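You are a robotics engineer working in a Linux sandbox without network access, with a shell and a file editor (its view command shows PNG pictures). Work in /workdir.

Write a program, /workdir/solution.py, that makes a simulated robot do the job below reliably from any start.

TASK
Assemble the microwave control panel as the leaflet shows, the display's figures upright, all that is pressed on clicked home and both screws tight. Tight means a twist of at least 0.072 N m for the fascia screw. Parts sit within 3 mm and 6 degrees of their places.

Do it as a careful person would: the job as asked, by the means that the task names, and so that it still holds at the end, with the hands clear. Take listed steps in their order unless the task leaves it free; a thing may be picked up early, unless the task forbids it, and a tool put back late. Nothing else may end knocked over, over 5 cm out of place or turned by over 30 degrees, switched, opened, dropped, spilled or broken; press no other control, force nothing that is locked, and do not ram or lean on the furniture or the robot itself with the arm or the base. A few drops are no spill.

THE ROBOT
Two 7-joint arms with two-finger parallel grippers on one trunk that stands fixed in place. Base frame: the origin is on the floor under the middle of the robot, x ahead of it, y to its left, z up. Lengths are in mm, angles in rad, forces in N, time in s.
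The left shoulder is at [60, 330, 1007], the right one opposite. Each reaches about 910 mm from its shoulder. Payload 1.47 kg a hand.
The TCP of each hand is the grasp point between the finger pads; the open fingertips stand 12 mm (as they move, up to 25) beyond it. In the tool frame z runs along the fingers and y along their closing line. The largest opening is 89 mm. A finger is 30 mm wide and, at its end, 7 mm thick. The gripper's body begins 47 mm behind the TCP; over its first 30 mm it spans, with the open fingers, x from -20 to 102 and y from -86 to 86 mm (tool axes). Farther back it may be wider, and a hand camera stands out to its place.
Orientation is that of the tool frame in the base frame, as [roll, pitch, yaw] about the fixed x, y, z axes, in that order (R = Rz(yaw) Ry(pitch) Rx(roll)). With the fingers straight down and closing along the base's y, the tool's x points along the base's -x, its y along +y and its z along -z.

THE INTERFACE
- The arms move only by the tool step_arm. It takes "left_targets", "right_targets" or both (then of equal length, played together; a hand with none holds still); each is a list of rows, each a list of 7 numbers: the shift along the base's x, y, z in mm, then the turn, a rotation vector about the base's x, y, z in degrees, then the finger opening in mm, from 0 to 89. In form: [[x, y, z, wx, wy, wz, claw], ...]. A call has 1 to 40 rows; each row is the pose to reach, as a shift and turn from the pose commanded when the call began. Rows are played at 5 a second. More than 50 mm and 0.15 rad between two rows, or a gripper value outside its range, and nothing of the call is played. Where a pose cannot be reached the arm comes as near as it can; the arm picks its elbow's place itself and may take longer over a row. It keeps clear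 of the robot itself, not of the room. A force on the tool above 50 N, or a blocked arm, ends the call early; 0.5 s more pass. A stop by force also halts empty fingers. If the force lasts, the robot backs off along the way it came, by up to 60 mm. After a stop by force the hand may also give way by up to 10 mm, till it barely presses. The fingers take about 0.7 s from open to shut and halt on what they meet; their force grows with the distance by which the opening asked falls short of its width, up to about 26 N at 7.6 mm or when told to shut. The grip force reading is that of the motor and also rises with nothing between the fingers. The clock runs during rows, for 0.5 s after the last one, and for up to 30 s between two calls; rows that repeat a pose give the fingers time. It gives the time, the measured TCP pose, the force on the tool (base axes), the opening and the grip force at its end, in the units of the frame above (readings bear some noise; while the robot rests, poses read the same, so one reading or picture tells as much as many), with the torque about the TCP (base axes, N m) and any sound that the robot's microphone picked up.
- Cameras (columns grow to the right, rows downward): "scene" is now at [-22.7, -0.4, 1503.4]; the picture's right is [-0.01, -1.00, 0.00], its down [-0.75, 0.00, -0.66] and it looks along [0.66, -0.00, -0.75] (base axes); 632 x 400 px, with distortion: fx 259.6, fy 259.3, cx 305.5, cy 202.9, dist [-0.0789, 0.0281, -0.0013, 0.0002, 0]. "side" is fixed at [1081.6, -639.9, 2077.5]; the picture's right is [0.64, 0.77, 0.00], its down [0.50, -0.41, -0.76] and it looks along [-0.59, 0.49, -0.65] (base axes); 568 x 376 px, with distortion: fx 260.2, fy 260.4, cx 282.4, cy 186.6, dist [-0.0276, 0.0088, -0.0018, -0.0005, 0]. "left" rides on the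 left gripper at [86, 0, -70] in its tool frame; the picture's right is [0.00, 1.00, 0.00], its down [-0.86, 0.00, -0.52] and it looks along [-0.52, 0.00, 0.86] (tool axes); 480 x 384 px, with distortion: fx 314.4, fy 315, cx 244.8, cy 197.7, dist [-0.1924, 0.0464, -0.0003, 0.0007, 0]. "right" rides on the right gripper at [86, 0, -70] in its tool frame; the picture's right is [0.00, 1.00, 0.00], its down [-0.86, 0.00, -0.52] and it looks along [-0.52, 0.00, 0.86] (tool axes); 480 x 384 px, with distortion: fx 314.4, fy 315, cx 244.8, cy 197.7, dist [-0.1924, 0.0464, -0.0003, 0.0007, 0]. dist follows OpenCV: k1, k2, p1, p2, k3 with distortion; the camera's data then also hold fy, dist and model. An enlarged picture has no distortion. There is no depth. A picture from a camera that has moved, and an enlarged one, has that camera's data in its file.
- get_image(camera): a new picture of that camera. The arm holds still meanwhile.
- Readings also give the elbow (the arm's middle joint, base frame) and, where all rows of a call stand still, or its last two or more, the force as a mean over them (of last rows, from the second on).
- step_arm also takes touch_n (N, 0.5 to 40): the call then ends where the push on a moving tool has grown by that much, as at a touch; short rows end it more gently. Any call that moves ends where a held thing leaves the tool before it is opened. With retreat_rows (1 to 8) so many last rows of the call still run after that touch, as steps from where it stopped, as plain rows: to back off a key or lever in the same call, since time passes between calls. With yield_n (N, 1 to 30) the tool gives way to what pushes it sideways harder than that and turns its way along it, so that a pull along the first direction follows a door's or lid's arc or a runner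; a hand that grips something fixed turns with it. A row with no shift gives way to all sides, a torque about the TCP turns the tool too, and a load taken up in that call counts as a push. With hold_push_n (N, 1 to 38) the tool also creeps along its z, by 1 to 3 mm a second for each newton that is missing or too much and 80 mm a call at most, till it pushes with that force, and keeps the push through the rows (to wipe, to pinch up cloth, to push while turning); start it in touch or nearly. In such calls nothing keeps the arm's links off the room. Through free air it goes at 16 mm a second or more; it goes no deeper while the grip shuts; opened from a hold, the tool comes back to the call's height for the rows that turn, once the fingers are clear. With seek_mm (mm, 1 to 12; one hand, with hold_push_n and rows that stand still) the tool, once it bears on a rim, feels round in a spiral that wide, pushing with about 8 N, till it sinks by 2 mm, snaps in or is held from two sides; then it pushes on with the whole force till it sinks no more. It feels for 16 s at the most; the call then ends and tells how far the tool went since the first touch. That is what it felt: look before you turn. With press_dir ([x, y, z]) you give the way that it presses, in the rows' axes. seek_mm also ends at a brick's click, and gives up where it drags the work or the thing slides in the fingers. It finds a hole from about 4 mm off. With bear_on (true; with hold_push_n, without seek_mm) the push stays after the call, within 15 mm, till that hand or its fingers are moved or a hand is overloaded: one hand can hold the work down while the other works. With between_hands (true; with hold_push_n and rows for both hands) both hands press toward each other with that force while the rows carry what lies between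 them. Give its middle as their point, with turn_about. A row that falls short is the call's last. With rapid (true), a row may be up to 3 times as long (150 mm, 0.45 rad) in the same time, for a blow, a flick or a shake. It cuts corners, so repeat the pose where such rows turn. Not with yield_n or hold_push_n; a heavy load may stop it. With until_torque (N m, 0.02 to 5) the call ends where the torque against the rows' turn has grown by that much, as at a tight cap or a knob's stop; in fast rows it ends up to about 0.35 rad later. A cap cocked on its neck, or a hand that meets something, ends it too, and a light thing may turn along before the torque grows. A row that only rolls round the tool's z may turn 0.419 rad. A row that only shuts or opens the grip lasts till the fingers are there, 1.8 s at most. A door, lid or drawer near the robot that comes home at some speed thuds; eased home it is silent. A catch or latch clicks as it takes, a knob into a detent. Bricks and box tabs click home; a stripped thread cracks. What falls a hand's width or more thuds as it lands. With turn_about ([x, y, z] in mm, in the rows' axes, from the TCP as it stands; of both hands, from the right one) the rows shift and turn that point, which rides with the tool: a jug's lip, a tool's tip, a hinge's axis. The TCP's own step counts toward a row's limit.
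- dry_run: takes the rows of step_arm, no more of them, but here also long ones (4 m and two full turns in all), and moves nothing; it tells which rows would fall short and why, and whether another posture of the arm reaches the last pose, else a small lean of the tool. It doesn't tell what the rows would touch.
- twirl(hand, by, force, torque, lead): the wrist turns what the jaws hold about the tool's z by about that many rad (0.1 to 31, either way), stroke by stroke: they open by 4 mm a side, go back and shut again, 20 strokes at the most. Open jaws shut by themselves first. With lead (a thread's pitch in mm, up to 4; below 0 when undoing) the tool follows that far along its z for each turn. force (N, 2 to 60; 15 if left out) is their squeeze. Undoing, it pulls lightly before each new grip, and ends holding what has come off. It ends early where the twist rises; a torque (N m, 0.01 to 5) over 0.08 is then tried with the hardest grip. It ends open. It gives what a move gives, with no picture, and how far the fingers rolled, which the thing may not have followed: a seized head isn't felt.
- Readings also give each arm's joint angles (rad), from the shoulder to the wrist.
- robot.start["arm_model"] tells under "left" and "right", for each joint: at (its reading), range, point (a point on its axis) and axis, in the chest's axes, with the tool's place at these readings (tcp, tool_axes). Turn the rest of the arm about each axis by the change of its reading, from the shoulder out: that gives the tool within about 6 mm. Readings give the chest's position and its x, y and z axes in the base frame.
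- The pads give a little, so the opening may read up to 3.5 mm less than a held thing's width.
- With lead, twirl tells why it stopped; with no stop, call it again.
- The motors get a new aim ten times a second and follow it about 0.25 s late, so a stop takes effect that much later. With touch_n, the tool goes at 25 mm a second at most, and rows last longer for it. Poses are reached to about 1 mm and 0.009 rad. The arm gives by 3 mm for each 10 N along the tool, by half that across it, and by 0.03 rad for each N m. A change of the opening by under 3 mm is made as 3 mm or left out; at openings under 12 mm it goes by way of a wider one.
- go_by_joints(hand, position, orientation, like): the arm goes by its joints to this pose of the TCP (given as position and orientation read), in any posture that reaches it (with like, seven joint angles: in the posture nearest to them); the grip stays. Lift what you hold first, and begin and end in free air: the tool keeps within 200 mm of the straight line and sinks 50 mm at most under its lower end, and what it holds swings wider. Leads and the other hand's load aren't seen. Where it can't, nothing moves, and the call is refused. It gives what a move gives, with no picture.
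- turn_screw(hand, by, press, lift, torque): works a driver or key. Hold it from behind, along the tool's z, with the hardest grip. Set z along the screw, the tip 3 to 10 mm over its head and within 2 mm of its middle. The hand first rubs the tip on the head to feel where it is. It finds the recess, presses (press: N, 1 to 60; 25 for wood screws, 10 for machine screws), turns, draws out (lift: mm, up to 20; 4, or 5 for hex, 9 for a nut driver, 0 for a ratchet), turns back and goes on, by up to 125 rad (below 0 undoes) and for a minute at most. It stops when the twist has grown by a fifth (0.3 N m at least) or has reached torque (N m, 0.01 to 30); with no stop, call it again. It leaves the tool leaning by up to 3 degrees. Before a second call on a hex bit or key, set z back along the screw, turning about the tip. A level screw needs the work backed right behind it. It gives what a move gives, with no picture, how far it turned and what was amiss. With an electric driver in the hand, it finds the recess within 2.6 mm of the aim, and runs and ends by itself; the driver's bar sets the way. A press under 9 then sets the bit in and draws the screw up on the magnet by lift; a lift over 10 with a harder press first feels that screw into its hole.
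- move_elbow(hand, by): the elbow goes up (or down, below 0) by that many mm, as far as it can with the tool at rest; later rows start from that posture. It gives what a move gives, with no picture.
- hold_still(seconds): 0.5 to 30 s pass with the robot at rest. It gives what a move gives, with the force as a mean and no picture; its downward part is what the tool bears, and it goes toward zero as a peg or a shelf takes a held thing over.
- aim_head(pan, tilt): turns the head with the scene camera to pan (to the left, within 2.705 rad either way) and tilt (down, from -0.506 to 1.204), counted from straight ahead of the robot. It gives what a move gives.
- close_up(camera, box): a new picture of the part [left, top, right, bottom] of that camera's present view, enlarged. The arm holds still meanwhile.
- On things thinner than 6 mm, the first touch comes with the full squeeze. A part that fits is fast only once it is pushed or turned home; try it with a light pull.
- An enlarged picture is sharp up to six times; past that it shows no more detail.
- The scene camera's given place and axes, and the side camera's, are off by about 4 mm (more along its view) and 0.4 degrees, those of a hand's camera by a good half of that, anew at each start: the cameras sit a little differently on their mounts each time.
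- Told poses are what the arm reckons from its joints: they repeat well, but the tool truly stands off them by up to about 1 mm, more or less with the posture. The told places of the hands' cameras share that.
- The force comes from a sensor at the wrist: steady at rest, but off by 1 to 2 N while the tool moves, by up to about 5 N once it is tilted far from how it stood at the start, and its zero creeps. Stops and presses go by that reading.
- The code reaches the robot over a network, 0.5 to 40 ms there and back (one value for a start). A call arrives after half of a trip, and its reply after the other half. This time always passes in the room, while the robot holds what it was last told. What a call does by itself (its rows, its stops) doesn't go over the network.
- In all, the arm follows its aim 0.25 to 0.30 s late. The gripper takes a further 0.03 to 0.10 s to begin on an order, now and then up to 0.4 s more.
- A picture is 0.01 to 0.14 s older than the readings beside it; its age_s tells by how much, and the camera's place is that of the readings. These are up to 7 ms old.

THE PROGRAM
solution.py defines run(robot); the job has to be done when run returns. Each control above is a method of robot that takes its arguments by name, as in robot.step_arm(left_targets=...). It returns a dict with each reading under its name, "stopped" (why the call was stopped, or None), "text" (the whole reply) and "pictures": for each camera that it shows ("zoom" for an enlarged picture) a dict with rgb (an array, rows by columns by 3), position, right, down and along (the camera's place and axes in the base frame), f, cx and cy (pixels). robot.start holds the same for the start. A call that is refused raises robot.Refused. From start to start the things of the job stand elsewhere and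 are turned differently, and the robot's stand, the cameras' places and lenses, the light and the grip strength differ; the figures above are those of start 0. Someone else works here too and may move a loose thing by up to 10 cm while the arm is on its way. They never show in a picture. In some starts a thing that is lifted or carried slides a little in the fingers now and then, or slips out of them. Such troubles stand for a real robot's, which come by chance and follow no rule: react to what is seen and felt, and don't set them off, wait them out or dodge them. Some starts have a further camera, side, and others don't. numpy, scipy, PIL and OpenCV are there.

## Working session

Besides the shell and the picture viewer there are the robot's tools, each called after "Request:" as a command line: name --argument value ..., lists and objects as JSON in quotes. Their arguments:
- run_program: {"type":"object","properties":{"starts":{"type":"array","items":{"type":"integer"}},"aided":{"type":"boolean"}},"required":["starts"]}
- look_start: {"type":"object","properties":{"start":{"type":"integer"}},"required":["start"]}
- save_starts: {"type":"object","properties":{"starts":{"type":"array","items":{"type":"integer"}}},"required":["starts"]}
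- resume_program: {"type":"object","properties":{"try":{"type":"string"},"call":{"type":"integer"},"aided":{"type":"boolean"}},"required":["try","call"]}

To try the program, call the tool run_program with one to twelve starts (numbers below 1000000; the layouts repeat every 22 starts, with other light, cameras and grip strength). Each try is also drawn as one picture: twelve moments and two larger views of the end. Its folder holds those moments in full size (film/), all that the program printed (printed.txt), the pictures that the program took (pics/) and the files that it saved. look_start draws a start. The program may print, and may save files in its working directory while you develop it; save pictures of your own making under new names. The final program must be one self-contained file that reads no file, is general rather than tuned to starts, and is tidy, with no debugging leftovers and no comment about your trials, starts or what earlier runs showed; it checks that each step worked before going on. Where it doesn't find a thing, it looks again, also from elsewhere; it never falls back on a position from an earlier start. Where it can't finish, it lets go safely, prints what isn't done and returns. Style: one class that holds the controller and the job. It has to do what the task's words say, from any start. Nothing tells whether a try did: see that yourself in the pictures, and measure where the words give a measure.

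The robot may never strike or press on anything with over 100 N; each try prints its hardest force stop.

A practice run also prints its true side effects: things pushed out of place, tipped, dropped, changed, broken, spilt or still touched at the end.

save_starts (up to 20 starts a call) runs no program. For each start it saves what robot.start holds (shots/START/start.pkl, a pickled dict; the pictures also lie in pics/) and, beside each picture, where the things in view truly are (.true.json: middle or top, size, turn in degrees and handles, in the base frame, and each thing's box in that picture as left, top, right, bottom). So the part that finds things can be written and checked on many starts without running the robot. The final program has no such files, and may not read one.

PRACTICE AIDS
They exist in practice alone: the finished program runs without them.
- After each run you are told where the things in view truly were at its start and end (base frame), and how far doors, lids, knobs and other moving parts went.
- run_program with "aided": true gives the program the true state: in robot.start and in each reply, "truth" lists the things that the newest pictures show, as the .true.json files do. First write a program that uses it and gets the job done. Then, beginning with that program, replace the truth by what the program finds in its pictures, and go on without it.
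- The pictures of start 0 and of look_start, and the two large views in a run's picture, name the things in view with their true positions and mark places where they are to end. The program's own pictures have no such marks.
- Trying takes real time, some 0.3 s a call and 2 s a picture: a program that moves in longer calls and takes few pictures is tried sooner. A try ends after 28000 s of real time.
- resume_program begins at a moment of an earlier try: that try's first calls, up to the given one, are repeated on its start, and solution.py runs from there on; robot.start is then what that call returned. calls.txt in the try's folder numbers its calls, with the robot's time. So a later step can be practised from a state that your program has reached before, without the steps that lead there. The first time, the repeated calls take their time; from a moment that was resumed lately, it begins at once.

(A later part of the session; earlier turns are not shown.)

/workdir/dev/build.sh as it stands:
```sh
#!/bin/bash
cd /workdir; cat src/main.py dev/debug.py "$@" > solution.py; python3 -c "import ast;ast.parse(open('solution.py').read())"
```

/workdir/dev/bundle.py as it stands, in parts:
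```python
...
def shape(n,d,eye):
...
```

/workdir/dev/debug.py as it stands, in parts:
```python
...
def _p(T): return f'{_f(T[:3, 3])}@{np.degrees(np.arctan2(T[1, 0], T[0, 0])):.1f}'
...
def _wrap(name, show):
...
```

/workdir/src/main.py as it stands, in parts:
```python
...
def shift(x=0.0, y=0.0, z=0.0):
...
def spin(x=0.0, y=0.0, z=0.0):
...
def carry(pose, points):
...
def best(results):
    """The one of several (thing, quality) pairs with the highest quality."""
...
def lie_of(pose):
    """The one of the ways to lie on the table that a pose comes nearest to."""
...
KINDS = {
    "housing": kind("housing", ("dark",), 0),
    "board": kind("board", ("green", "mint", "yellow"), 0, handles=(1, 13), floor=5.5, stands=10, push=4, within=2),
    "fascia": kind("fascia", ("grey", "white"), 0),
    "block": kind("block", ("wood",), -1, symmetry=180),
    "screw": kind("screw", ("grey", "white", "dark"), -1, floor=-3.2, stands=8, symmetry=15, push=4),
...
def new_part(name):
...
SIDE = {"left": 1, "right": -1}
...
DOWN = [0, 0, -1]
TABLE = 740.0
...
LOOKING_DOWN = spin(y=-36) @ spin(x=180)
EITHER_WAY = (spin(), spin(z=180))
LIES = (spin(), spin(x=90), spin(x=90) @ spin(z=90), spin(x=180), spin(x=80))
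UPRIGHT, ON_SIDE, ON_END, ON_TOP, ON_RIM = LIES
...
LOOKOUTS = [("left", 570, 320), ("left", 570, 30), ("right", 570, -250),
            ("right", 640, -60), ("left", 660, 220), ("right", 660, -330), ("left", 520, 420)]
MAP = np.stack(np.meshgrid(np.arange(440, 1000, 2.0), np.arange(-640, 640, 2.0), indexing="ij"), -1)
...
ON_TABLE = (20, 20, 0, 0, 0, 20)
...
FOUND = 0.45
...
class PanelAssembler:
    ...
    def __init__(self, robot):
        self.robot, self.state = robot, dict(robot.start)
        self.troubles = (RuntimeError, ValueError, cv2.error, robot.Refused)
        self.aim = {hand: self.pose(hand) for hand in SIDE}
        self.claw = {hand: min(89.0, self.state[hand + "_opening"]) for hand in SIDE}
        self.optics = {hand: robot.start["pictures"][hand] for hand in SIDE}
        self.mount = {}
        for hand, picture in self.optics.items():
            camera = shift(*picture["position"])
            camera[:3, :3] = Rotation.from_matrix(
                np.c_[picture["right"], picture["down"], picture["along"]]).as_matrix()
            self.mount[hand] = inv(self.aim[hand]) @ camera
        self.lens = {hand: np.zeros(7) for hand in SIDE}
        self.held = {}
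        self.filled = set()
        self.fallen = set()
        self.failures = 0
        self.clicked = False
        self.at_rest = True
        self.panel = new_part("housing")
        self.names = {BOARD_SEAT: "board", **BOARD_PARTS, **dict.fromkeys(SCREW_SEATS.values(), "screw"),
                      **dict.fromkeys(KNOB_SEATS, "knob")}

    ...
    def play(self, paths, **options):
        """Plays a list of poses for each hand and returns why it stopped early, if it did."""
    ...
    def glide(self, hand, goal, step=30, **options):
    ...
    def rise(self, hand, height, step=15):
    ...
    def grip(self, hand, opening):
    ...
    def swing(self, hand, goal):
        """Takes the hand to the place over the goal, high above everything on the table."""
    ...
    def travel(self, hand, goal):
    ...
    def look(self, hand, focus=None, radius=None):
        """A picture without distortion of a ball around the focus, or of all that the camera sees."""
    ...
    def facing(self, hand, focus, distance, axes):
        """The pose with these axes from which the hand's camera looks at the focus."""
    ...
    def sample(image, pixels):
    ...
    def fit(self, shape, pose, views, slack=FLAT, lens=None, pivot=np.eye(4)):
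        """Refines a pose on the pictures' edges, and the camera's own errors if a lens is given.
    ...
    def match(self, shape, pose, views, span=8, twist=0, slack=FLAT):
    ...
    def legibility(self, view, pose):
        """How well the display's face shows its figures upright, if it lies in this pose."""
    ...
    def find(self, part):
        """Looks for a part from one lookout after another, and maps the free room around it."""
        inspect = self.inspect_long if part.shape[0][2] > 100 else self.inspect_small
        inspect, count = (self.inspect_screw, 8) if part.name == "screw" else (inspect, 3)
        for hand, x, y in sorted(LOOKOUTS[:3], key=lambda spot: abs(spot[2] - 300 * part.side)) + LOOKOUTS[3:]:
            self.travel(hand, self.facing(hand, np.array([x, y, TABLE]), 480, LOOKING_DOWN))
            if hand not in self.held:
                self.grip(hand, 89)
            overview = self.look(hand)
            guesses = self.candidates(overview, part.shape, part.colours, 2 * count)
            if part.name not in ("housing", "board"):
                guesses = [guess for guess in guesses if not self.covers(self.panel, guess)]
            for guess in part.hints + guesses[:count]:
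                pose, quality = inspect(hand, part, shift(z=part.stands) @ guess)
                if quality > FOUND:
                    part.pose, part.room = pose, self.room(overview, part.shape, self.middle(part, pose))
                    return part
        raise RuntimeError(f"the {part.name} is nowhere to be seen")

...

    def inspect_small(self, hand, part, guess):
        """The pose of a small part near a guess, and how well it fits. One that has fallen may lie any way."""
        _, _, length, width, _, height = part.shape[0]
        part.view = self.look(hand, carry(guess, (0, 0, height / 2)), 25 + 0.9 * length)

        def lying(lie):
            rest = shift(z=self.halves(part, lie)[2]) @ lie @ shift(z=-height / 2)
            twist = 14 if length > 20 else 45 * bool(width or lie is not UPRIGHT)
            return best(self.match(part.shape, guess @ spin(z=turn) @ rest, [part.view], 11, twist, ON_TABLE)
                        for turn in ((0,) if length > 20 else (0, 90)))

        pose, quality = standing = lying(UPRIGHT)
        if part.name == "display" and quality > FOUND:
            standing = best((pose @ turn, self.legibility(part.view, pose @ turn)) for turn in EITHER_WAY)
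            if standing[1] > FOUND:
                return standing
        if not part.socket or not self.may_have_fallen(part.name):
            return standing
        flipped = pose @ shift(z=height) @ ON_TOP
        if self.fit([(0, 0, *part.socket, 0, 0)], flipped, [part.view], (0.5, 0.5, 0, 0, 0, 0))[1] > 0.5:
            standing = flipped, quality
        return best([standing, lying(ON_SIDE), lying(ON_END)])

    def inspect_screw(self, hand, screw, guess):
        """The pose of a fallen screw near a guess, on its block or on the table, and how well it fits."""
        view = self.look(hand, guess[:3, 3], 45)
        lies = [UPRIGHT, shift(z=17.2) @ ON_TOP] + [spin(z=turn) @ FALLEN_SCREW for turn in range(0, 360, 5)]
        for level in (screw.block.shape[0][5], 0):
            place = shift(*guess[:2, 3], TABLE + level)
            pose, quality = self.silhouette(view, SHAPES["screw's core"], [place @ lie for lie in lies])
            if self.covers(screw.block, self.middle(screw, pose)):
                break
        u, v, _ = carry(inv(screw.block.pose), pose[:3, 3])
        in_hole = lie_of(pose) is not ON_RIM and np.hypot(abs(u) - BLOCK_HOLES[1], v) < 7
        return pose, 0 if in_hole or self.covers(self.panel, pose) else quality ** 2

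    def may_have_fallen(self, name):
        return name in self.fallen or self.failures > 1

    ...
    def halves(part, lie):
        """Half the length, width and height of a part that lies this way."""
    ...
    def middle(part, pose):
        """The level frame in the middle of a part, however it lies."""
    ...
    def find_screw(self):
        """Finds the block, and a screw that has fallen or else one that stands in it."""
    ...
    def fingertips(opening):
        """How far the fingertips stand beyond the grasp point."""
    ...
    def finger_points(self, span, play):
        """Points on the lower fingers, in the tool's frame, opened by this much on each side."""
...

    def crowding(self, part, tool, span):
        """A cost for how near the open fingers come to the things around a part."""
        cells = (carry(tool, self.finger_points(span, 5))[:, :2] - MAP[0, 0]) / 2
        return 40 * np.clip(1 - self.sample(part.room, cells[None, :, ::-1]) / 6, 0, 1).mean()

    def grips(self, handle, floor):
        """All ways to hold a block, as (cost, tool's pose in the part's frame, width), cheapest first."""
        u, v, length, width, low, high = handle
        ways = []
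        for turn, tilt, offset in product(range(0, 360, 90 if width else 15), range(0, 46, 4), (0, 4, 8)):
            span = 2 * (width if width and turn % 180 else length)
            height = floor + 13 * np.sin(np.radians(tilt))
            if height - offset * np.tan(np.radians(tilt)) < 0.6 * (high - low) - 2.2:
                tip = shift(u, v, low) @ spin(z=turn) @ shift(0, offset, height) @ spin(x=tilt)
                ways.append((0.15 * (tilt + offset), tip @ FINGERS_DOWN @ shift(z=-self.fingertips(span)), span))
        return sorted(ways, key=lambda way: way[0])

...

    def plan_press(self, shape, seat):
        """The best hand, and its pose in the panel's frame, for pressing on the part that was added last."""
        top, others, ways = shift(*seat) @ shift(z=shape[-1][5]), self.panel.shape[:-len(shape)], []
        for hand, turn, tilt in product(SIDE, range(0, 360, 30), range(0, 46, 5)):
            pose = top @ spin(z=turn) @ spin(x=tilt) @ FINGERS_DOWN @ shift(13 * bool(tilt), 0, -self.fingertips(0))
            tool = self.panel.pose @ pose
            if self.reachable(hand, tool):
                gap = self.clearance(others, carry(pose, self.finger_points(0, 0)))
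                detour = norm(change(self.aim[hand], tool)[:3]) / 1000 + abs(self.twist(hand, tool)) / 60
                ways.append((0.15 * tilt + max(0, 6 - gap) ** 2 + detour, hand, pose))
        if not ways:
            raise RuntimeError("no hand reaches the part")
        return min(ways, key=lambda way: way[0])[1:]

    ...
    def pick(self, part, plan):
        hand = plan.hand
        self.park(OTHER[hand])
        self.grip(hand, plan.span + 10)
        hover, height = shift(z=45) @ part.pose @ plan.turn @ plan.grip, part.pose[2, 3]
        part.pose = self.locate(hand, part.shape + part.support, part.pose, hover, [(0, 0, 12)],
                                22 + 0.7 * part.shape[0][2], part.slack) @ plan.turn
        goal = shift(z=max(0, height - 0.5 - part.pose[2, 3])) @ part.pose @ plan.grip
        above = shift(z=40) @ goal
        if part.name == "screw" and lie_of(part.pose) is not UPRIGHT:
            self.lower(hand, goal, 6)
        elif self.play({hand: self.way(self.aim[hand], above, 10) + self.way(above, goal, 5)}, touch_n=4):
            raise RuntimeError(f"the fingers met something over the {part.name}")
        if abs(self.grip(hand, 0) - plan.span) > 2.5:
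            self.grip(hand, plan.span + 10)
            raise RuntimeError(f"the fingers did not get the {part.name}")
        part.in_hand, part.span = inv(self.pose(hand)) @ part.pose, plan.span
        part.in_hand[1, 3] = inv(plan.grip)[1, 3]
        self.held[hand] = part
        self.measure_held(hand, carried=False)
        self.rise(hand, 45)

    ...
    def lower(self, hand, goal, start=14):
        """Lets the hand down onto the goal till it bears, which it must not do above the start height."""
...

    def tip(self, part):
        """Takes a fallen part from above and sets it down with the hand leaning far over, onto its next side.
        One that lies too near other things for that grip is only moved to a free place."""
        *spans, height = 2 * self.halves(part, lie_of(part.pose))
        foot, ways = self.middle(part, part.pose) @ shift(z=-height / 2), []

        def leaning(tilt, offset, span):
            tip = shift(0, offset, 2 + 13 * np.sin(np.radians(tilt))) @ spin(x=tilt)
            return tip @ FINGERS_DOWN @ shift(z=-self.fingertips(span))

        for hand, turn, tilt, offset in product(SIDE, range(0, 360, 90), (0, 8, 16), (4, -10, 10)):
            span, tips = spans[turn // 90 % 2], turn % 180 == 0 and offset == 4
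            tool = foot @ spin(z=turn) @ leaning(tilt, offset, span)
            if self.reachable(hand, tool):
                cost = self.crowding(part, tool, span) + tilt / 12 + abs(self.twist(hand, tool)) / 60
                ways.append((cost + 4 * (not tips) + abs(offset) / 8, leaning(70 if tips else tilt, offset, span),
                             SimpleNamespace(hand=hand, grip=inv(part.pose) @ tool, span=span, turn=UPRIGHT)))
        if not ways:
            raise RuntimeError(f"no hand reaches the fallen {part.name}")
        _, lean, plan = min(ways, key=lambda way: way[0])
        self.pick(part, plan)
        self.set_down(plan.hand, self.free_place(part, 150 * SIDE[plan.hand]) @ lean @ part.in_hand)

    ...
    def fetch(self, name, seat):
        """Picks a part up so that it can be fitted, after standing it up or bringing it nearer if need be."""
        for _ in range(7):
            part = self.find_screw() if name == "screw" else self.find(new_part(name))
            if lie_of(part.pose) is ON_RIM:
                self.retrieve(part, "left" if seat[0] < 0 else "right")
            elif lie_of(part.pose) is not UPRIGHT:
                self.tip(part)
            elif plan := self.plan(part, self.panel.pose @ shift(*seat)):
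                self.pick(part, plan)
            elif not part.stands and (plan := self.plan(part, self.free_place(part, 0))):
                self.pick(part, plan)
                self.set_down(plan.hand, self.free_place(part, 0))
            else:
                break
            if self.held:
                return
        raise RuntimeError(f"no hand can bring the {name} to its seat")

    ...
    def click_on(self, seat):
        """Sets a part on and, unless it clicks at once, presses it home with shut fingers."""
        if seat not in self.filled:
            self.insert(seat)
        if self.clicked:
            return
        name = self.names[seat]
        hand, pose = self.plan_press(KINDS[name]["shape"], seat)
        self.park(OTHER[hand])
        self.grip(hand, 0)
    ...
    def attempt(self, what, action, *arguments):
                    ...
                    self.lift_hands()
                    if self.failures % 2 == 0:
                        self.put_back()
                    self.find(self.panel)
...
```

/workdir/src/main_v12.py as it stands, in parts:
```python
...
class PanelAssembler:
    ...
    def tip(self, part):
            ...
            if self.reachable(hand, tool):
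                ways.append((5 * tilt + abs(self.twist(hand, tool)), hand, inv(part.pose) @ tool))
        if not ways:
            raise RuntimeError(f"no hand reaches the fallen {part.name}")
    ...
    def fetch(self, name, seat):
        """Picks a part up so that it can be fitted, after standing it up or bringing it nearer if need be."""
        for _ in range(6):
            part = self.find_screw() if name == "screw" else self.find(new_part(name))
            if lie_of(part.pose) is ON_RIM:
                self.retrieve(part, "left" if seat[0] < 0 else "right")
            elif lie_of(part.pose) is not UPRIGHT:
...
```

View /tmp/m.png

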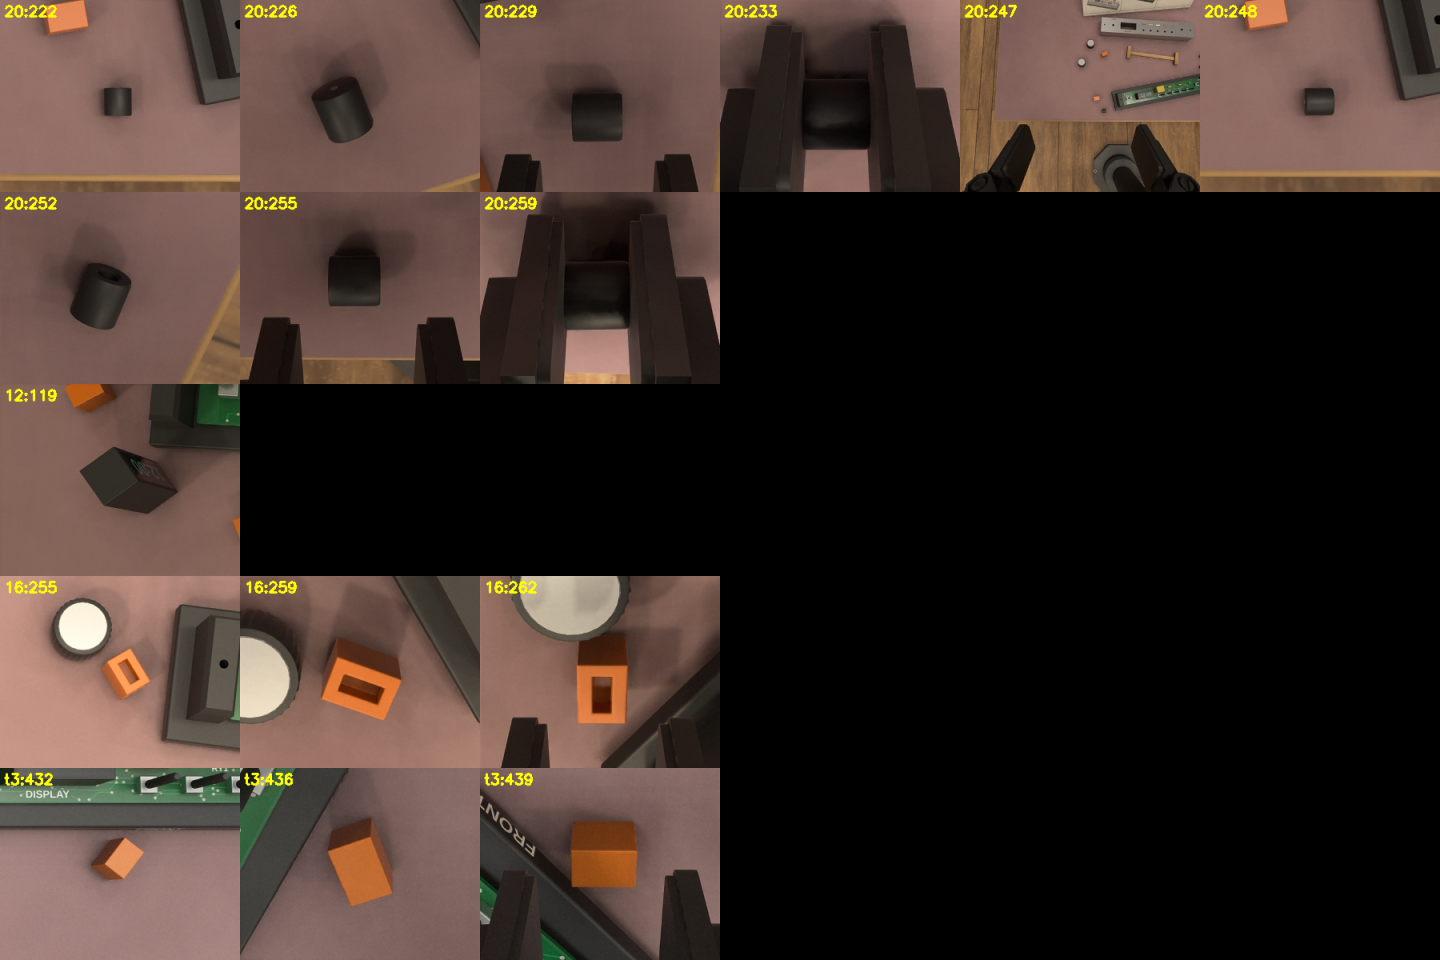

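```bash
cd /workdir; grep -v "find housing\|peg_br\|legib\|CHECK\|hold \|HEARD snap\|inspect_long\| m[0-9][0-9][0-9] " runs/093_start20/log.txt | awk '$1>=342' | cut -c1-230 | grep -B3 -A1 "did not get to"; grep -v "find housing\|peg_br\|legib\|CHECK\|hold \|HEARD snap\|inspect_long\|lying" runs/093_start3/log.txt | grep -B9 "not where" | cut -c1-170 | head -12;  grep -v "find housing\|peg_br\|legib\|CHECK\|hold \|HEARD snap\|inspect_long\|lying" runs/093_start20/log.txt | awk '$1>=95 && $1<=150' | cut -c1-170 | head -24
```

```text
 100  139.2 DROP display 0.2631278879317199 [631.7 252.9 809.4]@-115.3
 114  154.9     m038 inspect_small q=0.45 [577.9 275.5 762.6]@-99.0 d [-0.3 0.2 0.0 0.0 0.0 0.0]
 114  154.9   inspect_small display lie 1 q 0.54 [578.0 275.5 751.9] TRUE display module [578.0 276.0 751.0]@-99.0 tilt 180 z [740.0, 763.0]
 114  154.9   find display [589.1 273.4 751.9]@-100.6 TRUE display module [578.0 276.0 751.0]@-99.0 tilt 180 z [740.0, 763.0]
 114  154.9   pick fallen left 55.8 [581.9 274.7 763.8]@-10.6 tilt 0 crowd 1.7
 121  163.9     m041 locate q=0.46 [589.8 274.5 751.4]@-99.1 d [0.7 1.2 -0.5 0.0 -0.0 1.5]
 121  163.9     m042 locate q=0.47 [589.8 274.5 751.2]@-99.0 d [0.7 1.1 1.8 0.0 -0.0 1.5]
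 121  163.9     m043 locate q=0.38 [590.4 275.4 755.6]@-99.2 d [1.4 2.0 1.2 0.0 -0.0 1.4]
 121  163.9     m044 locate q=0.11 [590.0 274.5 751.6]@-99.0 d [0.1 0.0 0.4 0.1 -0.0 0.0]
 121  163.9   FAIL tip RuntimeError('it is not where it was seen')
  96  133.0     m031 measure_held q=0.96 [638.3 305.8 740.2]@-109.0 d [0.1 -0.3 -0.1 0.2 -0.2 0.3] [0.96]
  96  133.0   measure_held [638.3 305.8 740.2]@-109.0 tilt 0.3 TRUE display module [638.0 307.0 752.0]@-109.0 tilt 1 z [740.0, 763.0]
 100  137.3 DROP display 0.2923131070971874 [622.5 247.9 846.6]@-98.1
 101  138.5       HEARD thud
 114  154.8   inspect_small display lie 0 q 0.70 [621.6 248.1 751.3] TRUE display module [621.0 249.0 751.0]@-99.0 tilt 0 z [740.0, 763.0]
 114  154.8   find display [621.6 248.1 740.0]@-98.7 TRUE display module [621.0 249.0 751.0]@-99.0 tilt 0 z [740.0, 763.0]
 114  154.8   plan left tilt 0 grip [0.0 0.0 27.9]@-0.0 twist -90/-55
 121  164.2     m038 locate q=0.52 [621.8 248.7 740.5]@-98.6 d [0.2 0.5 0.5 0.0 0.0 0.1]
 121  164.2     m039 locate q=0.52 [621.8 248.7 740.4]@-98.6 d [0.2 0.5 2.9 0.0 0.0 0.1]
 121  164.2     m040 locate q=0.51 [621.8 248.7 740.6]@-98.6 d [0.3 0.5 -1.9 0.0 0.0 0.1]
 121  164.2     m041 locate q=0.05 [621.9 249.3 740.4]@-98.8 d [0.1 0.6 -0.0 0.0 0.0 -0.2]
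 134  180.1   inspect_small display lie 0 q 0.71 [640.7 308.3 751.3] TRUE display module [640.0 309.0 751.0]@-102.0 tilt 0 z [740.0, 763.0]
 134  180.1   find display [640.7 308.3 740.0]@-102.2 TRUE display module [640.0 309.0 751.0]@-102.0 tilt 0 z [740.0, 763.0]
 134  180.1   plan left tilt 0 grip [0.0 0.0 27.9]@-0.0 twist -100/-55
 141  189.4     m048 locate q=0.99 [641.4 308.9 740.1]@-102.2 d [0.7 0.6 0.1 0.0 0.0 0.0]
 141  189.4     m049 locate q=0.99 [641.4 308.9 740.1]@-102.2 d [0.7 0.7 2.6 0.0 0.0 0.0]
 141  189.4     m050 locate q=0.99 [641.4 308.9 740.1]@-102.2 d [0.8 0.6 -2.4 0.0 0.0 0.0]
 141  189.4     m051 locate q=0.97 [641.4 308.5 740.3]@-102.2 d [0.0 -0.4 0.2 0.0 0.0 -0.0]
 143  193.3   grip 24.0 27.5
 145  194.3     m052 measure_held q=0.96 [641.2 308.3 740.1]@-101.9 d [0.1 -0.7 0.0 0.2 -0.2 0.3] [0.96]
 145  194.3   measure_held [641.2 308.3 740.1]@-101.9 tilt 0.3 TRUE display module [641.0 309.0 752.0]@-102.0 tilt 1 z [740.0, 763.0]
```

```bash
cd /workdir; grep -v "find housing\|peg_br\|legib\|CHECK\|hold \|HEARD snap\|inspect_long\| m[0-9][0-9][0-9] " runs/093_start20/log.txt | awk '$1>=342' | cut -c1-200 | grep -v "inspect_small\|grip 1\|measure_held \[" | head -20; grep -n "" runs/093_start20/calls.txt | sed -n 346,352p
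```

```text
 348  486.0   lower err [-0.6 0.1 -0.4 0.1 0.2 0.0] F [-0.8 0.2 0.4]
 350  488.3   tip done
 356  496.0   find buzzer [531.3 252.5 746.9]@46.2 TRUE buzzer [531.0 246.0 747.0]@90.0 tilt 90 z [739.0, 755.0]
 356  496.0   pick fallen left 13.8 [531.5 241.7 766.8]@-88.8 tilt 0 crowd 0.0
 367  510.8   FAIL measure_held RuntimeError('the buzzer does not sit right in the fingers')
 367  510.8   FAIL tip RuntimeError('the buzzer does not sit right in the fingers')
 385  542.5   lower err [0.4 0.3 -1.3 -0.1 -0.2 0.2] F [-0.5 0.7 0.2]
 399  561.1   find buzzer [532.3 250.5 746.9]@44.2 TRUE buzzer [532.0 243.0 747.0]@88.0 tilt 90 z [738.0, 756.0]
 399  561.1   pick fallen left 13.8 [532.1 239.8 766.8]@-90.8 tilt 0 crowd 0.0
 417  591.1   lower err [0.2 0.1 -0.7 0.1 -0.1 0.1] F [-0.7 0.4 0.3]
 419  593.5   tip done
 425  601.2   find buzzer [530.5 243.1 746.9]@-44.9 TRUE buzzer [523.0 245.0 747.0]@0.0 tilt 90 z [737.0, 757.0]
 425  601.2   pick fallen left 13.8 [527.8 243.1 766.8]@0.1 tilt 0 crowd 0.0
 442  628.1   lower err [0.0 -0.4 -0.3 -0.2 -0.0 0.1] F [-0.4 0.4 -0.6]
 444  630.5   tip done
 450  638.2   find buzzer [542.3 243.2 746.9]@-89.5 TRUE buzzer [535.0 245.0 747.0]@1.0 tilt 90 z [737.0, 757.0]
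 450  638.2   pick fallen left 13.8 [539.5 243.2 766.8]@0.5 tilt 0 crowd 0.0
 461  651.7   FAIL measure_held RuntimeError('the buzzer does not sit right in the fingers')
 461  651.7   FAIL tip RuntimeError('the buzzer does not sit right in the fingers')
 479  681.0   lower err [-0.1 -0.0 -1.8 -0.0 -0.1 -0.1] F [-0.6 0.3 0.8]
346:346 481.0 s step_arm
347:347 483.1 s step_arm
348:348 486.0 s step_arm
349:349 487.1 s step_arm
350:350 488.3 s step_arm
351:351 489.4 s step_arm
352:352 493.4 s go_by_joints
```

```bash
cd /workdir; sed -n 366,384p runs/093_start20/calls.txt | tr '\n' ';'; echo; awk '$1>=367 && $1<=385' runs/093_start20/log.txt | grep -v inspect_long | cut -c1-200; python3 dev/pc.py 093_start20:366:384; python3 -c "
import cv2; im=cv2.imread('/tmp/m.png'); print(im.shape); cv2.imwrite('/tmp/m.png', cv2.resize(im,None,fx=0.7,fy=0.7,interpolation=cv2.INTER_AREA))"
```

```text
366 510.8 s hold_still;367 510.8 s close_up;368 513.0 s step_arm;369 513.7 s step_arm;370 517.2 s go_by_joints;371 518.2 s hold_still;372 518.2 s close_up;373 521.0 s close_up;374 521.0 s close_up;375 521.0 s close_up;376 526.7 s go_by_joints;377 527.8 s hold_still;378 527.8 s close_up;379 528.6 s step_arm;380 529.3 s step_arm;381 530.1 s step_arm;382 535.6 s go_by_joints;383 537.1 s step_arm;384 539.3 s step_arm;
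 367  510.8     m159 measure_held q=0.29 [532.2 252.1 745.5]@79.8 d [-0.0 0.0 0.4 -0.0 0.0 -0.0] [0.29]
 367  510.8   FAIL measure_held RuntimeError('the buzzer does not sit right in the fingers')
 367  510.8   FAIL tip RuntimeError('the buzzer does not sit right in the fingers')
 375  518.2   find housing [600.3 35.6 740.0]@-78.5 TRUE panel housing [600.0 37.0 759.0]@-78.0 tilt 0 z [740.0, 779.0]
 385  542.5   lower err [0.4 0.3 -1.3 -0.1 -0.2 0.2] F [-0.5 0.7 0.2]
(240, 1800, 3)
```

```bash
cd /workdir; cp src/main_v12.py src/main.py; python3 - <<'E'
s=open('src/main.py').read()
def rep(a,b):
    global s
    assert s.count(a)==1,(s.count(a),a)
    s=s.replace(a,b)
def between(a,b): return s[s.index(a):s.index(b)]

rep(between('        inspect = self.inspect_long if part.shape[0][2] > 100','            if hand not in self.held:\n                self.grip(hand, 89)'),
'''        inspect = self.inspect_long if part.shape[0][2] > 100 else self.inspect_small
        inspect = self.inspect_screw if part.name == "screw" else inspect
        count = 8 if self.may_have_fallen(part.name) else 3
        for hand, x, y in sorted(LOOKOUTS[:3], key=lambda spot: abs(spot[2] - 300 * part.side)) + LOOKOUTS[3:]:
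            lookout = self.facing(hand, np.array([x, y, TABLE]), 480, LOOKING_DOWN)
            self.travel(hand, lookout)
''')
rep('''                pose, quality = inspect(hand, part, shift(z=part.stands) @ guess)
''','''                self.swing(hand, lookout)
                pose, quality = inspect(hand, part, shift(z=part.stands) @ guess)
''')
rep(between('    def inspect_small(self','    def inspect_screw(self'),
'''    def inspect_small(self, hand, part, guess):
        """The pose of a small part near a guess, and how well it fits. One that may have fallen can lie any
        way, so it is also looked at closely from two sides."""
        _, _, length, _, _, height = part.shape[0]
        fallen = part.socket and self.may_have_fallen(part.name)
        part.view = self.look(hand, carry(guess, (0, 0, height / 2)), 25 + 0.9 * length)
        pose, quality = self.recognise(part, guess, [part.view], fallen)
        if not fallen or quality < 0.4:
            return pose, quality
        focus, views = self.middle(part, pose)[:3, 3], []
        for turn in (-35, 35):
            self.swing(hand, self.facing(hand, focus, 250, spin(z=turn) @ spin(x=180)))
            views.append(self.look(hand, focus, 18 + length))
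        return self.recognise(part, shift(*(focus - guess[:3, 3])[:2]) @ guess, views, fallen)

    def recognise(self, part, guess, views, fallen):
        """The pose of a small part that fits the pictures best, and how well."""
        _, _, _, width, _, height = part.shape[0]

        def lying(lie):
            length, _, level = self.halves(part, lie)
            twist = 14 if length > 20 else 45 * bool(width or lie is not UPRIGHT)
            return best(self.match(part.shape, guess @ spin(z=turn) @ shift(z=level) @ lie @ shift(z=-height / 2),
                                   views, 11, twist, ON_TABLE) for turn in ((0,) if length > 20 else (0, 90)))

        pose, quality = standing = lying(UPRIGHT)
        if part.name == "display" and quality > FOUND:
            standing = best((pose @ turn, self.legibility(views[0], pose @ turn)) for turn in EITHER_WAY)
            if standing[1] > FOUND:
                return standing
        if not fallen:
            return standing
        flipped = pose @ shift(z=height) @ ON_TOP
        if self.fit([(0, 0, *part.socket, 0, 0)], flipped, views, (0.5, 0.5, 0, 0, 0, 0))[1] > 0.5:
            standing = flipped, quality
        return best([standing, lying(ON_SIDE), lying(ON_END)])

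''')
rep(between('    def plan_press(self','        for hand, turn, tilt in product(SIDE, range(0, 360, 30)'),
'''    def plan_press(self, top, others):
        """The best hand and its pose for pressing on a part's top, clear of other blocks, all in the panel's frame."""
        ways = []
''')
rep('''        hand, pose = self.plan_press(KINDS[name]["shape"], seat)
''','''        shape = KINDS[name]["shape"]
        hand, pose = self.plan_press(shift(*seat) @ shift(z=shape[-1][5]), self.panel.shape[:-len(shape)])
''')
rep('''touch_n=4):
            raise RuntimeError(f"the fingers met something over the {part.name}")''','''touch_n=4):
            self.hemmed_in = bool(part.socket)
            raise RuntimeError(f"the fingers met something over the {part.name}")''')
rep('''        self.clicked = False
        self.at_rest = True
''','''        self.clicked = False
        self.hemmed_in = False
        self.at_rest = True
''')
rep('''                ways.append((5 * tilt + abs(self.twist(hand, tool)), hand, inv(part.pose) @ tool))
''','''                cost = self.crowding(part, tool, 2 * half_span) + tilt / 12 + abs(self.twist(hand, tool)) / 60
                ways.append((cost, hand, inv(part.pose) @ tool))
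''')
rep('''    def tip(self, part):
''','''    def drag(self, part):
        """Draws a part that lies too near other things out to where there is more room, under the shut fingertips."""
        top = self.middle(part, part.pose) @ shift(z=self.halves(part, lie_of(part.pose))[2])
        tracks = [np.linspace((0, 0, 0), 30 * spin(z=turn)[:3, 0], 11) for turn in range(0, 360, 15)]
        track = max(tracks, key=lambda track: self.room_at(part, top[:3, 3] + track).sum())
        hand, pose = self.plan_press(inv(self.panel.pose) @ top, self.panel.shape)
        self.hemmed_in = False
        self.travel(hand, self.panel.pose @ pose)
        self.grip(hand, 0)
        self.glide(hand, shift(z=35) @ self.panel.pose @ pose)
        self.lower(hand, self.panel.pose @ pose)
        self.play({hand: [shift(*step) @ self.aim[hand] for step in track]}, hold_push_n=4, press_dir=DOWN)
        self.rise(hand, 36)

    def tip(self, part):
''')
rep(between('    def crowding(self','    def grips(self'),
'''    def room_at(self, part, points):
        """How far the points are from the things around a part."""
        return self.sample(part.room, (points[None, :, 1::-1] - MAP[0, 0, ::-1]) / 2)

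    def crowding(self, part, tool, span):
        """A cost for how near the open fingers come to the things around a part."""
        return 40 * np.clip(1 - self.room_at(part, carry(tool, self.finger_points(span, 5))) / 6, 0, 1).mean()

''')
rep('''        for _ in range(6):
            part = self.find_screw() if name == "screw" else self.find(new_part(name))
            if lie_of(part.pose) is ON_RIM:
''','''        for _ in range(7):
            part = self.find_screw() if name == "screw" else self.find(new_part(name))
            if self.hemmed_in:
                self.drag(part)
            elif lie_of(part.pose) is ON_RIM:
''')
rep('''        """Picks a part up so that it can be fitted, after standing it up or bringing it nearer if need be."""''',
'''        """Picks a part up so that it can be fitted. If need be it is first freed, stood up or brought nearer."""''')
rep('''                    if self.failures % 2 == 0:
''','''                    if self.failures % 2 == 0 or any(lie_of(part.pose) is not UPRIGHT for part in self.held.values()):
''')
open('src/main.py','w').write(s)
E
awk 'length>120' src/main.py
cat >> dev/debug.py <<'E'
_wrap('drag', lambda s, r, p: f'done {_p(p.pose)} -> {_p(s.pose("left"))}')
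_wrap('recognise', lambda s, r, p, g, v, f: f'{p.name} {len(v)} lie {[i for i, l in enumerate(LIES) if l is lie_of(r[0])][0]} q {r[1]:.2f} {_p(s.middle(p, r[0]))}' if f and r[1] > 0.4 else None)
E
sed -i "s/^_wrap('inspect_small'.*/_wrap('inspect_small', lambda s, r, h, p, g: f'{p.name} lie {[i for i, l in enumerate(LIES) if l is lie_of(r[0])][0]} q {r[1]:.2f} {_f(s.middle(p, r[0])[:3, 3])} {_near(s, p.name, r[0])}' if s.may_have_fallen(p.name) and r[1] > 0.4 else None)/" dev/debug.py
(cat dev/dropway.py; echo "STOP = 6") > /tmp/d.py; dev/build.sh /tmp/d.py
```

```text
(no output)
```

Request:
run_program --starts '[12,3,16,20]' --aided true

```text
start 12: the program ran to its end; ended at 1124 s after 771 calls; force stops 0; side effects: none; picture: runs/094_start12/film.png
truly, at the start (base frame, mm): panel housing middle [637.0, 59.0, 759.0], turned -93.0 degrees; panel circuit board middle [747.0, 68.0, 768.0], turned -87.0 degrees; panel fascia middle [862.0, 84.0, 755.0], turned -87.0 degrees; display module middle [607.0, 334.0, 751.0], turned -103.0 degrees; plug-in relay middle [562.0, 171.0, 748.0], turned -68.0 degrees; plug-in relay middle [643.0, 275.0, 748.0], turned -62.0 degrees; buzzer middle [763.0, 308.0, 747.0], turned -76.0 degrees; blue panel button middle [691.0, -273.0, 746.0], turned -99.0 degrees; yellow panel button middle [539.0, -201.0, 746.0], turned -60.0 degrees; white panel button middle [552.0, -258.0, 746.0], turned -102.0 degrees; red panel button middle [665.0, -206.0, 746.0], turned -90.0 degrees; green panel button middle [624.0, -157.0, 746.0], turned -123.0 degrees; panel knob middle [726.0, 262.0, 748.0], turned -74.0 degrees; panel knob middle [781.0, 375.0, 748.0], turned -109.0 degrees; board rest middle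 [747.0, 68.0, 745.0], turned -87.0 degrees
truly, at the end (base frame, mm): panel housing middle [637.0, 59.0, 759.0], turned -93.0 degrees; panel circuit board middle [636.0, 60.0, 774.0], turned -93.0 degrees; panel fascia middle [862.0, 84.0, 755.0], turned -87.0 degrees; display module middle [640.0, 129.0, 770.0], turned -93.0 degrees; plug-in relay middle [579.0, 126.0, 747.0], turned -65.0 degrees; plug-in relay middle [646.0, 29.0, 767.0], turned -93.0 degrees; buzzer middle [643.0, -44.0, 765.0], turned 172.0 degrees; white panel button middle [552.0, -258.0, 746.0], turned -102.0 degrees; panel knob middle [726.0, 262.0, 748.0], turned -74.0 degrees; panel knob middle [781.0, 375.0, 748.0], turned -109.0 degrees
dropped display 0.4
Try 1 to click a display on failed: dropped.
dropped buzzer 0.39
Try 1 to click a buzzer on failed: dropped.
Try 2 to click a buzzer on failed: the fingers met something over the buzzer.
dropped relay 0.33
Try 1 to click a relay on failed: dropped.
Try 1 to click a relay on failed: the fingers met something over the relay.
Try 2 to click a relay on failed: the fingers met something over the relay.
Try 3 to click a relay on failed: the fingers met something over the relay.
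Try 4 to click a relay on failed: the fingers met something over the relay.
Try 5 to click a relay on failed: the fingers met something over the relay.
Try 6 to click a relay on failed: the fingers met something over the relay.
Not done: click a relay on, fit the fascia, set the left screw in, set the right screw in, tighten the left screw, tighten the right screw, read the buttons' colours, click button 1 on, click button 2 on, click button 3 on, click button 4 on, click button 5 on, click knob 1 on, click knob 2 on.

start 3: the program ran to its end; ended at 952 s after 788 calls; force stops 0; side effects: none; picture: runs/094_start3/film.png
truly, at the start (base frame, mm): panel housing middle [611.0, 50.0, 759.0], turned -90.0 degrees; panel circuit board middle [749.0, 17.0, 768.0], turned -89.0 degrees; panel fascia middle [832.0, -16.0, 755.0], turned -86.0 degrees; display module middle [643.0, 307.0, 751.0], turned -116.0 degrees; plug-in relay middle [783.0, 197.0, 748.0], turned -71.0 degrees; plug-in relay middle [633.0, 391.0, 748.0], turned -59.0 degrees; buzzer middle [715.0, 407.0, 747.0], turned -118.0 degrees; blue panel button middle [575.0, -203.0, 746.0], turned -80.0 degrees; yellow panel button middle [542.0, -155.0, 746.0], turned -72.0 degrees; white panel button middle [525.0, -214.0, 746.0], turned -115.0 degrees; red panel button middle [693.0, -98.0, 746.0], turned -67.0 degrees; green panel button middle [559.0, -250.0, 746.0], turned -73.0 degrees; panel knob middle [730.0, 234.0, 748.0], turned -76.0 degrees; panel knob middle [858.0, 368.0, 748.0], turned -123.0 degrees; fascia screw middle [734.0, -177.0, 757.0], turned -82.0 degrees; fascia screw middle [738.0, -212.0, 757.0], turned -82.0 degrees
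truly, at the end (base frame, mm): panel housing middle [611.0, 50.0, 759.0], turned -90.0 degrees; panel circuit board middle [610.0, 50.0, 774.0], turned -90.0 degrees; panel fascia middle [832.0, -16.0, 755.0], turned -86.0 degrees; display module middle [630.0, 253.0, 758.0], turned -127.0 degrees; plug-in relay middle [783.0, 197.0, 748.0], turned -71.0 degrees; plug-in relay middle [633.0, 391.0, 748.0], turned -59.0 degrees; buzzer middle [715.0, 407.0, 747.0], turned -118.0 degrees; blue panel button middle [575.0, -203.0, 746.0], turned -80.0 degrees; yellow panel button middle [542.0, -155.0, 746.0], turned -72.0 degrees; white panel button middle [525.0, -214.0, 746.0], turned -115.0 degrees; red panel button middle [693.0, -98.0, 746.0], turned -67.0 degrees; panel knob middle [730.0, 234.0, 748.0], turned -76.0 degrees; panel knob middle [858.0, 368.0, 748.0], turned -123.0 degrees; fascia screw middle [734.0, -177.0, 757.0], turned -82.0 degrees; fascia screw middle [738.0, -212.0, 757.0], turned -82.0 degrees; purple screwdriver middle [746.0, -317.0, 755.0], turned 5.0 degrees
dropped display 0.26
Try 1 to click a display on failed: dropped.
Try 2 to click a display on failed: the display is nowhere to be seen.
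Try 3 to click a display on failed: the fingers met something over the display.
Try 4 to click a display on failed: the display is nowhere to be seen.
Try 5 to click a display on failed: the display is nowhere to be seen.
Try 6 to click a display on failed: the display is nowhere to be seen.
Not done: click a display on, click a buzzer on, click a relay on, click a relay on, fit the fascia, set the left screw in, set the right screw in, tighten the left screw, tighten the right screw, read the buttons' colours, click button 1 on, click button 2 on, click button 3 on, click button 4 on, click button 5 on, click knob 1 on, click knob 2 on.

start 16: the program ran to its end; ended at 948 s after 692 calls; force stops 0; side effects: none; picture: runs/094_start16/film.png
truly, at the start (base frame, mm): panel housing middle [605.0, 22.0, 759.0], turned -98.0 degrees; panel circuit board middle [720.0, 94.0, 768.0], turned -90.0 degrees; panel fascia middle [823.0, -22.0, 755.0], turned -87.0 degrees; display module middle [605.0, 311.0, 751.0], turned -105.0 degrees; plug-in relay middle [776.0, 247.0, 748.0], turned -79.0 degrees; plug-in relay middle [716.0, 330.0, 748.0], turned -97.0 degrees; buzzer middle [723.0, 417.0, 747.0], turned -73.0 degrees; blue panel button middle [778.0, -245.0, 746.0], turned -107.0 degrees; yellow panel button middle [521.0, -108.0, 746.0], turned -74.0 degrees; white panel button middle [665.0, -329.0, 746.0], turned -114.0 degrees; red panel button middle [568.0, -196.0, 746.0], turned -101.0 degrees; green panel button middle [524.0, -193.0, 746.0], turned -111.0 degrees; panel knob middle [648.0, 238.0, 748.0], turned -101.0 degrees; panel knob middle [813.0, 379.0, 748.0], turned -82.0 degrees; fascia screw middle [739.0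, -149.0, 757.0], turned -117.0 degrees; fascia screw middle [723.0, -181.0, 757.0], turned -117.0 degrees
truly, at the end (base frame, mm): panel housing middle [605.0, 22.0, 759.0], turned -98.0 degrees; panel circuit board middle [605.0, 22.0, 774.0], turned -98.0 degrees; panel fascia middle [823.0, -22.0, 755.0], turned -87.0 degrees; display module middle [614.0, 91.0, 769.0], turned -97.0 degrees; plug-in relay middle [612.0, -9.0, 767.0], turned -98.0 degrees; plug-in relay middle [660.0, 214.0, 748.0], turned -132.0 degrees; buzzer middle [603.0, -82.0, 765.0], turned -101.0 degrees; blue panel button middle [778.0, -245.0, 746.0], turned -107.0 degrees; yellow panel button middle [521.0, -108.0, 746.0], turned -74.0 degrees; white panel button middle [665.0, -329.0, 746.0], turned -114.0 degrees; red panel button middle [568.0, -196.0, 746.0], turned -101.0 degrees; green panel button middle [524.0, -193.0, 746.0], turned -111.0 degrees; panel knob middle [648.0, 238.0, 748.0], turned -99.0 degrees; panel knob middle [813.0, 379.0, 748.0], turned -82.0 degrees; fascia screw middle [739.0, -149.0, 757.0], turned -117.0 degrees; fascia screw middle [723.0, -181.0, 757.0], turned -117.0 degrees
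dropped display 0.39
Try 1 to click a display on failed: dropped.
dropped buzzer 0.4
Try 1 to click a buzzer on failed: dropped.
dropped relay 0.36
Try 1 to click a relay on failed: dropped.
Try 1 to click a relay on failed: the fingers met something over the relay.
Try 2 to click a relay on failed: the fingers met something over the relay.
Try 3 to click a relay on failed: the fingers met something over the relay.
Try 4 to click a relay on failed: the fingers met something over the relay.
Try 5 to click a relay on failed: the fingers met something over the relay.
Try 6 to click a relay on failed: the fingers met something over the relay.
Not done: click a relay on, fit the fascia, set the left screw in, set the right screw in, tighten the left screw, tighten the right screw, read the buttons' colours, click button 1 on, click button 2 on, click button 3 on, click button 4 on, click button 5 on, click knob 1 on, click knob 2 on.

start 20: the program ran to its end; ended at 1221 s after 902 calls; force stops 0; side effects: none; picture: runs/094_start20/film.png
truly, at the start (base frame, mm): panel housing middle [600.0, 37.0, 759.0], turned -78.0 degrees; panel circuit board middle [739.0, 58.0, 768.0], turned -98.0 degrees; panel fascia middle [836.0, 84.0, 755.0], turned -94.0 degrees; display module middle [638.0, 307.0, 751.0], turned -109.0 degrees; plug-in relay middle [741.0, 241.0, 748.0], turned -69.0 degrees; plug-in relay middle [574.0, 272.0, 748.0], turned -80.0 degrees; buzzer middle [722.0, 398.0, 747.0], turned -114.0 degrees; blue panel button middle [696.0, -129.0, 746.0], turned -87.0 degrees; yellow panel button middle [738.0, -131.0, 746.0], turned -94.0 degrees; white panel button middle [707.0, -289.0, 746.0], turned -115.0 degrees; red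 panel button middle [614.0, -208.0, 746.0], turned -94.0 degrees; green panel button middle [616.0, -255.0, 746.0], turned -90.0 degrees; panel knob middle [709.0, 326.0, 748.0], turned -56.0 degrees; panel knob middle [782.0, 292.0, 748.0], turned -57.0 degrees; fascia screw middle [729.0, -189.0, 757.0], turned -120.0 degrees; fascia screw middle [711.0, -220.0, 757.0], turned -120.0 degrees
truly, at the end (base frame, mm): panel housing middle [600.0, 37.0, 759.0], turned -78.0 degrees; panel circuit board middle [600.0, 37.0, 774.0], turned -79.0 degrees; panel fascia middle [836.0, 84.0, 755.0], turned -94.0 degrees; display module middle [586.0, 106.0, 769.0], turned -79.0 degrees; plug-in relay middle [667.0, -5.0, 747.0], turned -71.0 degrees; plug-in relay middle [617.0, 10.0, 767.0], turned 102.0 degrees; buzzer middle [632.0, -61.0, 765.0], turned -97.0 degrees; blue panel button middle [696.0, -129.0, 746.0], turned -87.0 degrees; yellow panel button middle [738.0, -131.0, 746.0], turned -94.0 degrees; white panel button middle [707.0, -289.0, 746.0], turned -115.0 degrees; red panel button middle [614.0, -208.0, 746.0], turned -94.0 degrees; panel knob middle [709.0, 326.0, 748.0], turned -56.0 degrees; panel knob middle [782.0, 292.0, 748.0], turned -57.0 degrees; fascia screw middle [729.0, -189.0, 757.0], turned -120.0 degrees; fascia screw middle [711.0, -220.0, 757.0], turned -120.0 degrees; purple screwdriver middle [741.0, -362.0, 755.0], turned 6.0 degrees
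dropped display 0.29
Try 1 to click a display on failed: dropped.
Try 2 to click a display on failed: the fingers met something over the display.
Try 3 to click a display on failed: the fingers met something over the display.
dropped buzzer 0.14
Try 1 to click a buzzer on failed: dropped.
dropped relay 0.14
Try 1 to click a relay on failed: dropped.
dropped relay 0.66
Try 1 to click a relay on failed: dropped.
Try 2 to click a relay on failed: it is not where it was seen.
Try 3 to click a relay on failed: it is not where it was seen.
Try 4 to click a relay on failed: it is not where it was seen.
Try 5 to click a relay on failed: it is not where it was seen.
Try 6 to click a relay on failed: the relay is not on its seat.
Not done: click a relay on, fit the fascia, set the left screw in, set the right screw in, tighten the left screw, tighten the right screw, read the buttons' colours, click button 1 on, click button 2 on, click button 3 on, click button 4 on, click button 5 on, click knob 1 on, click knob 2 on.
```

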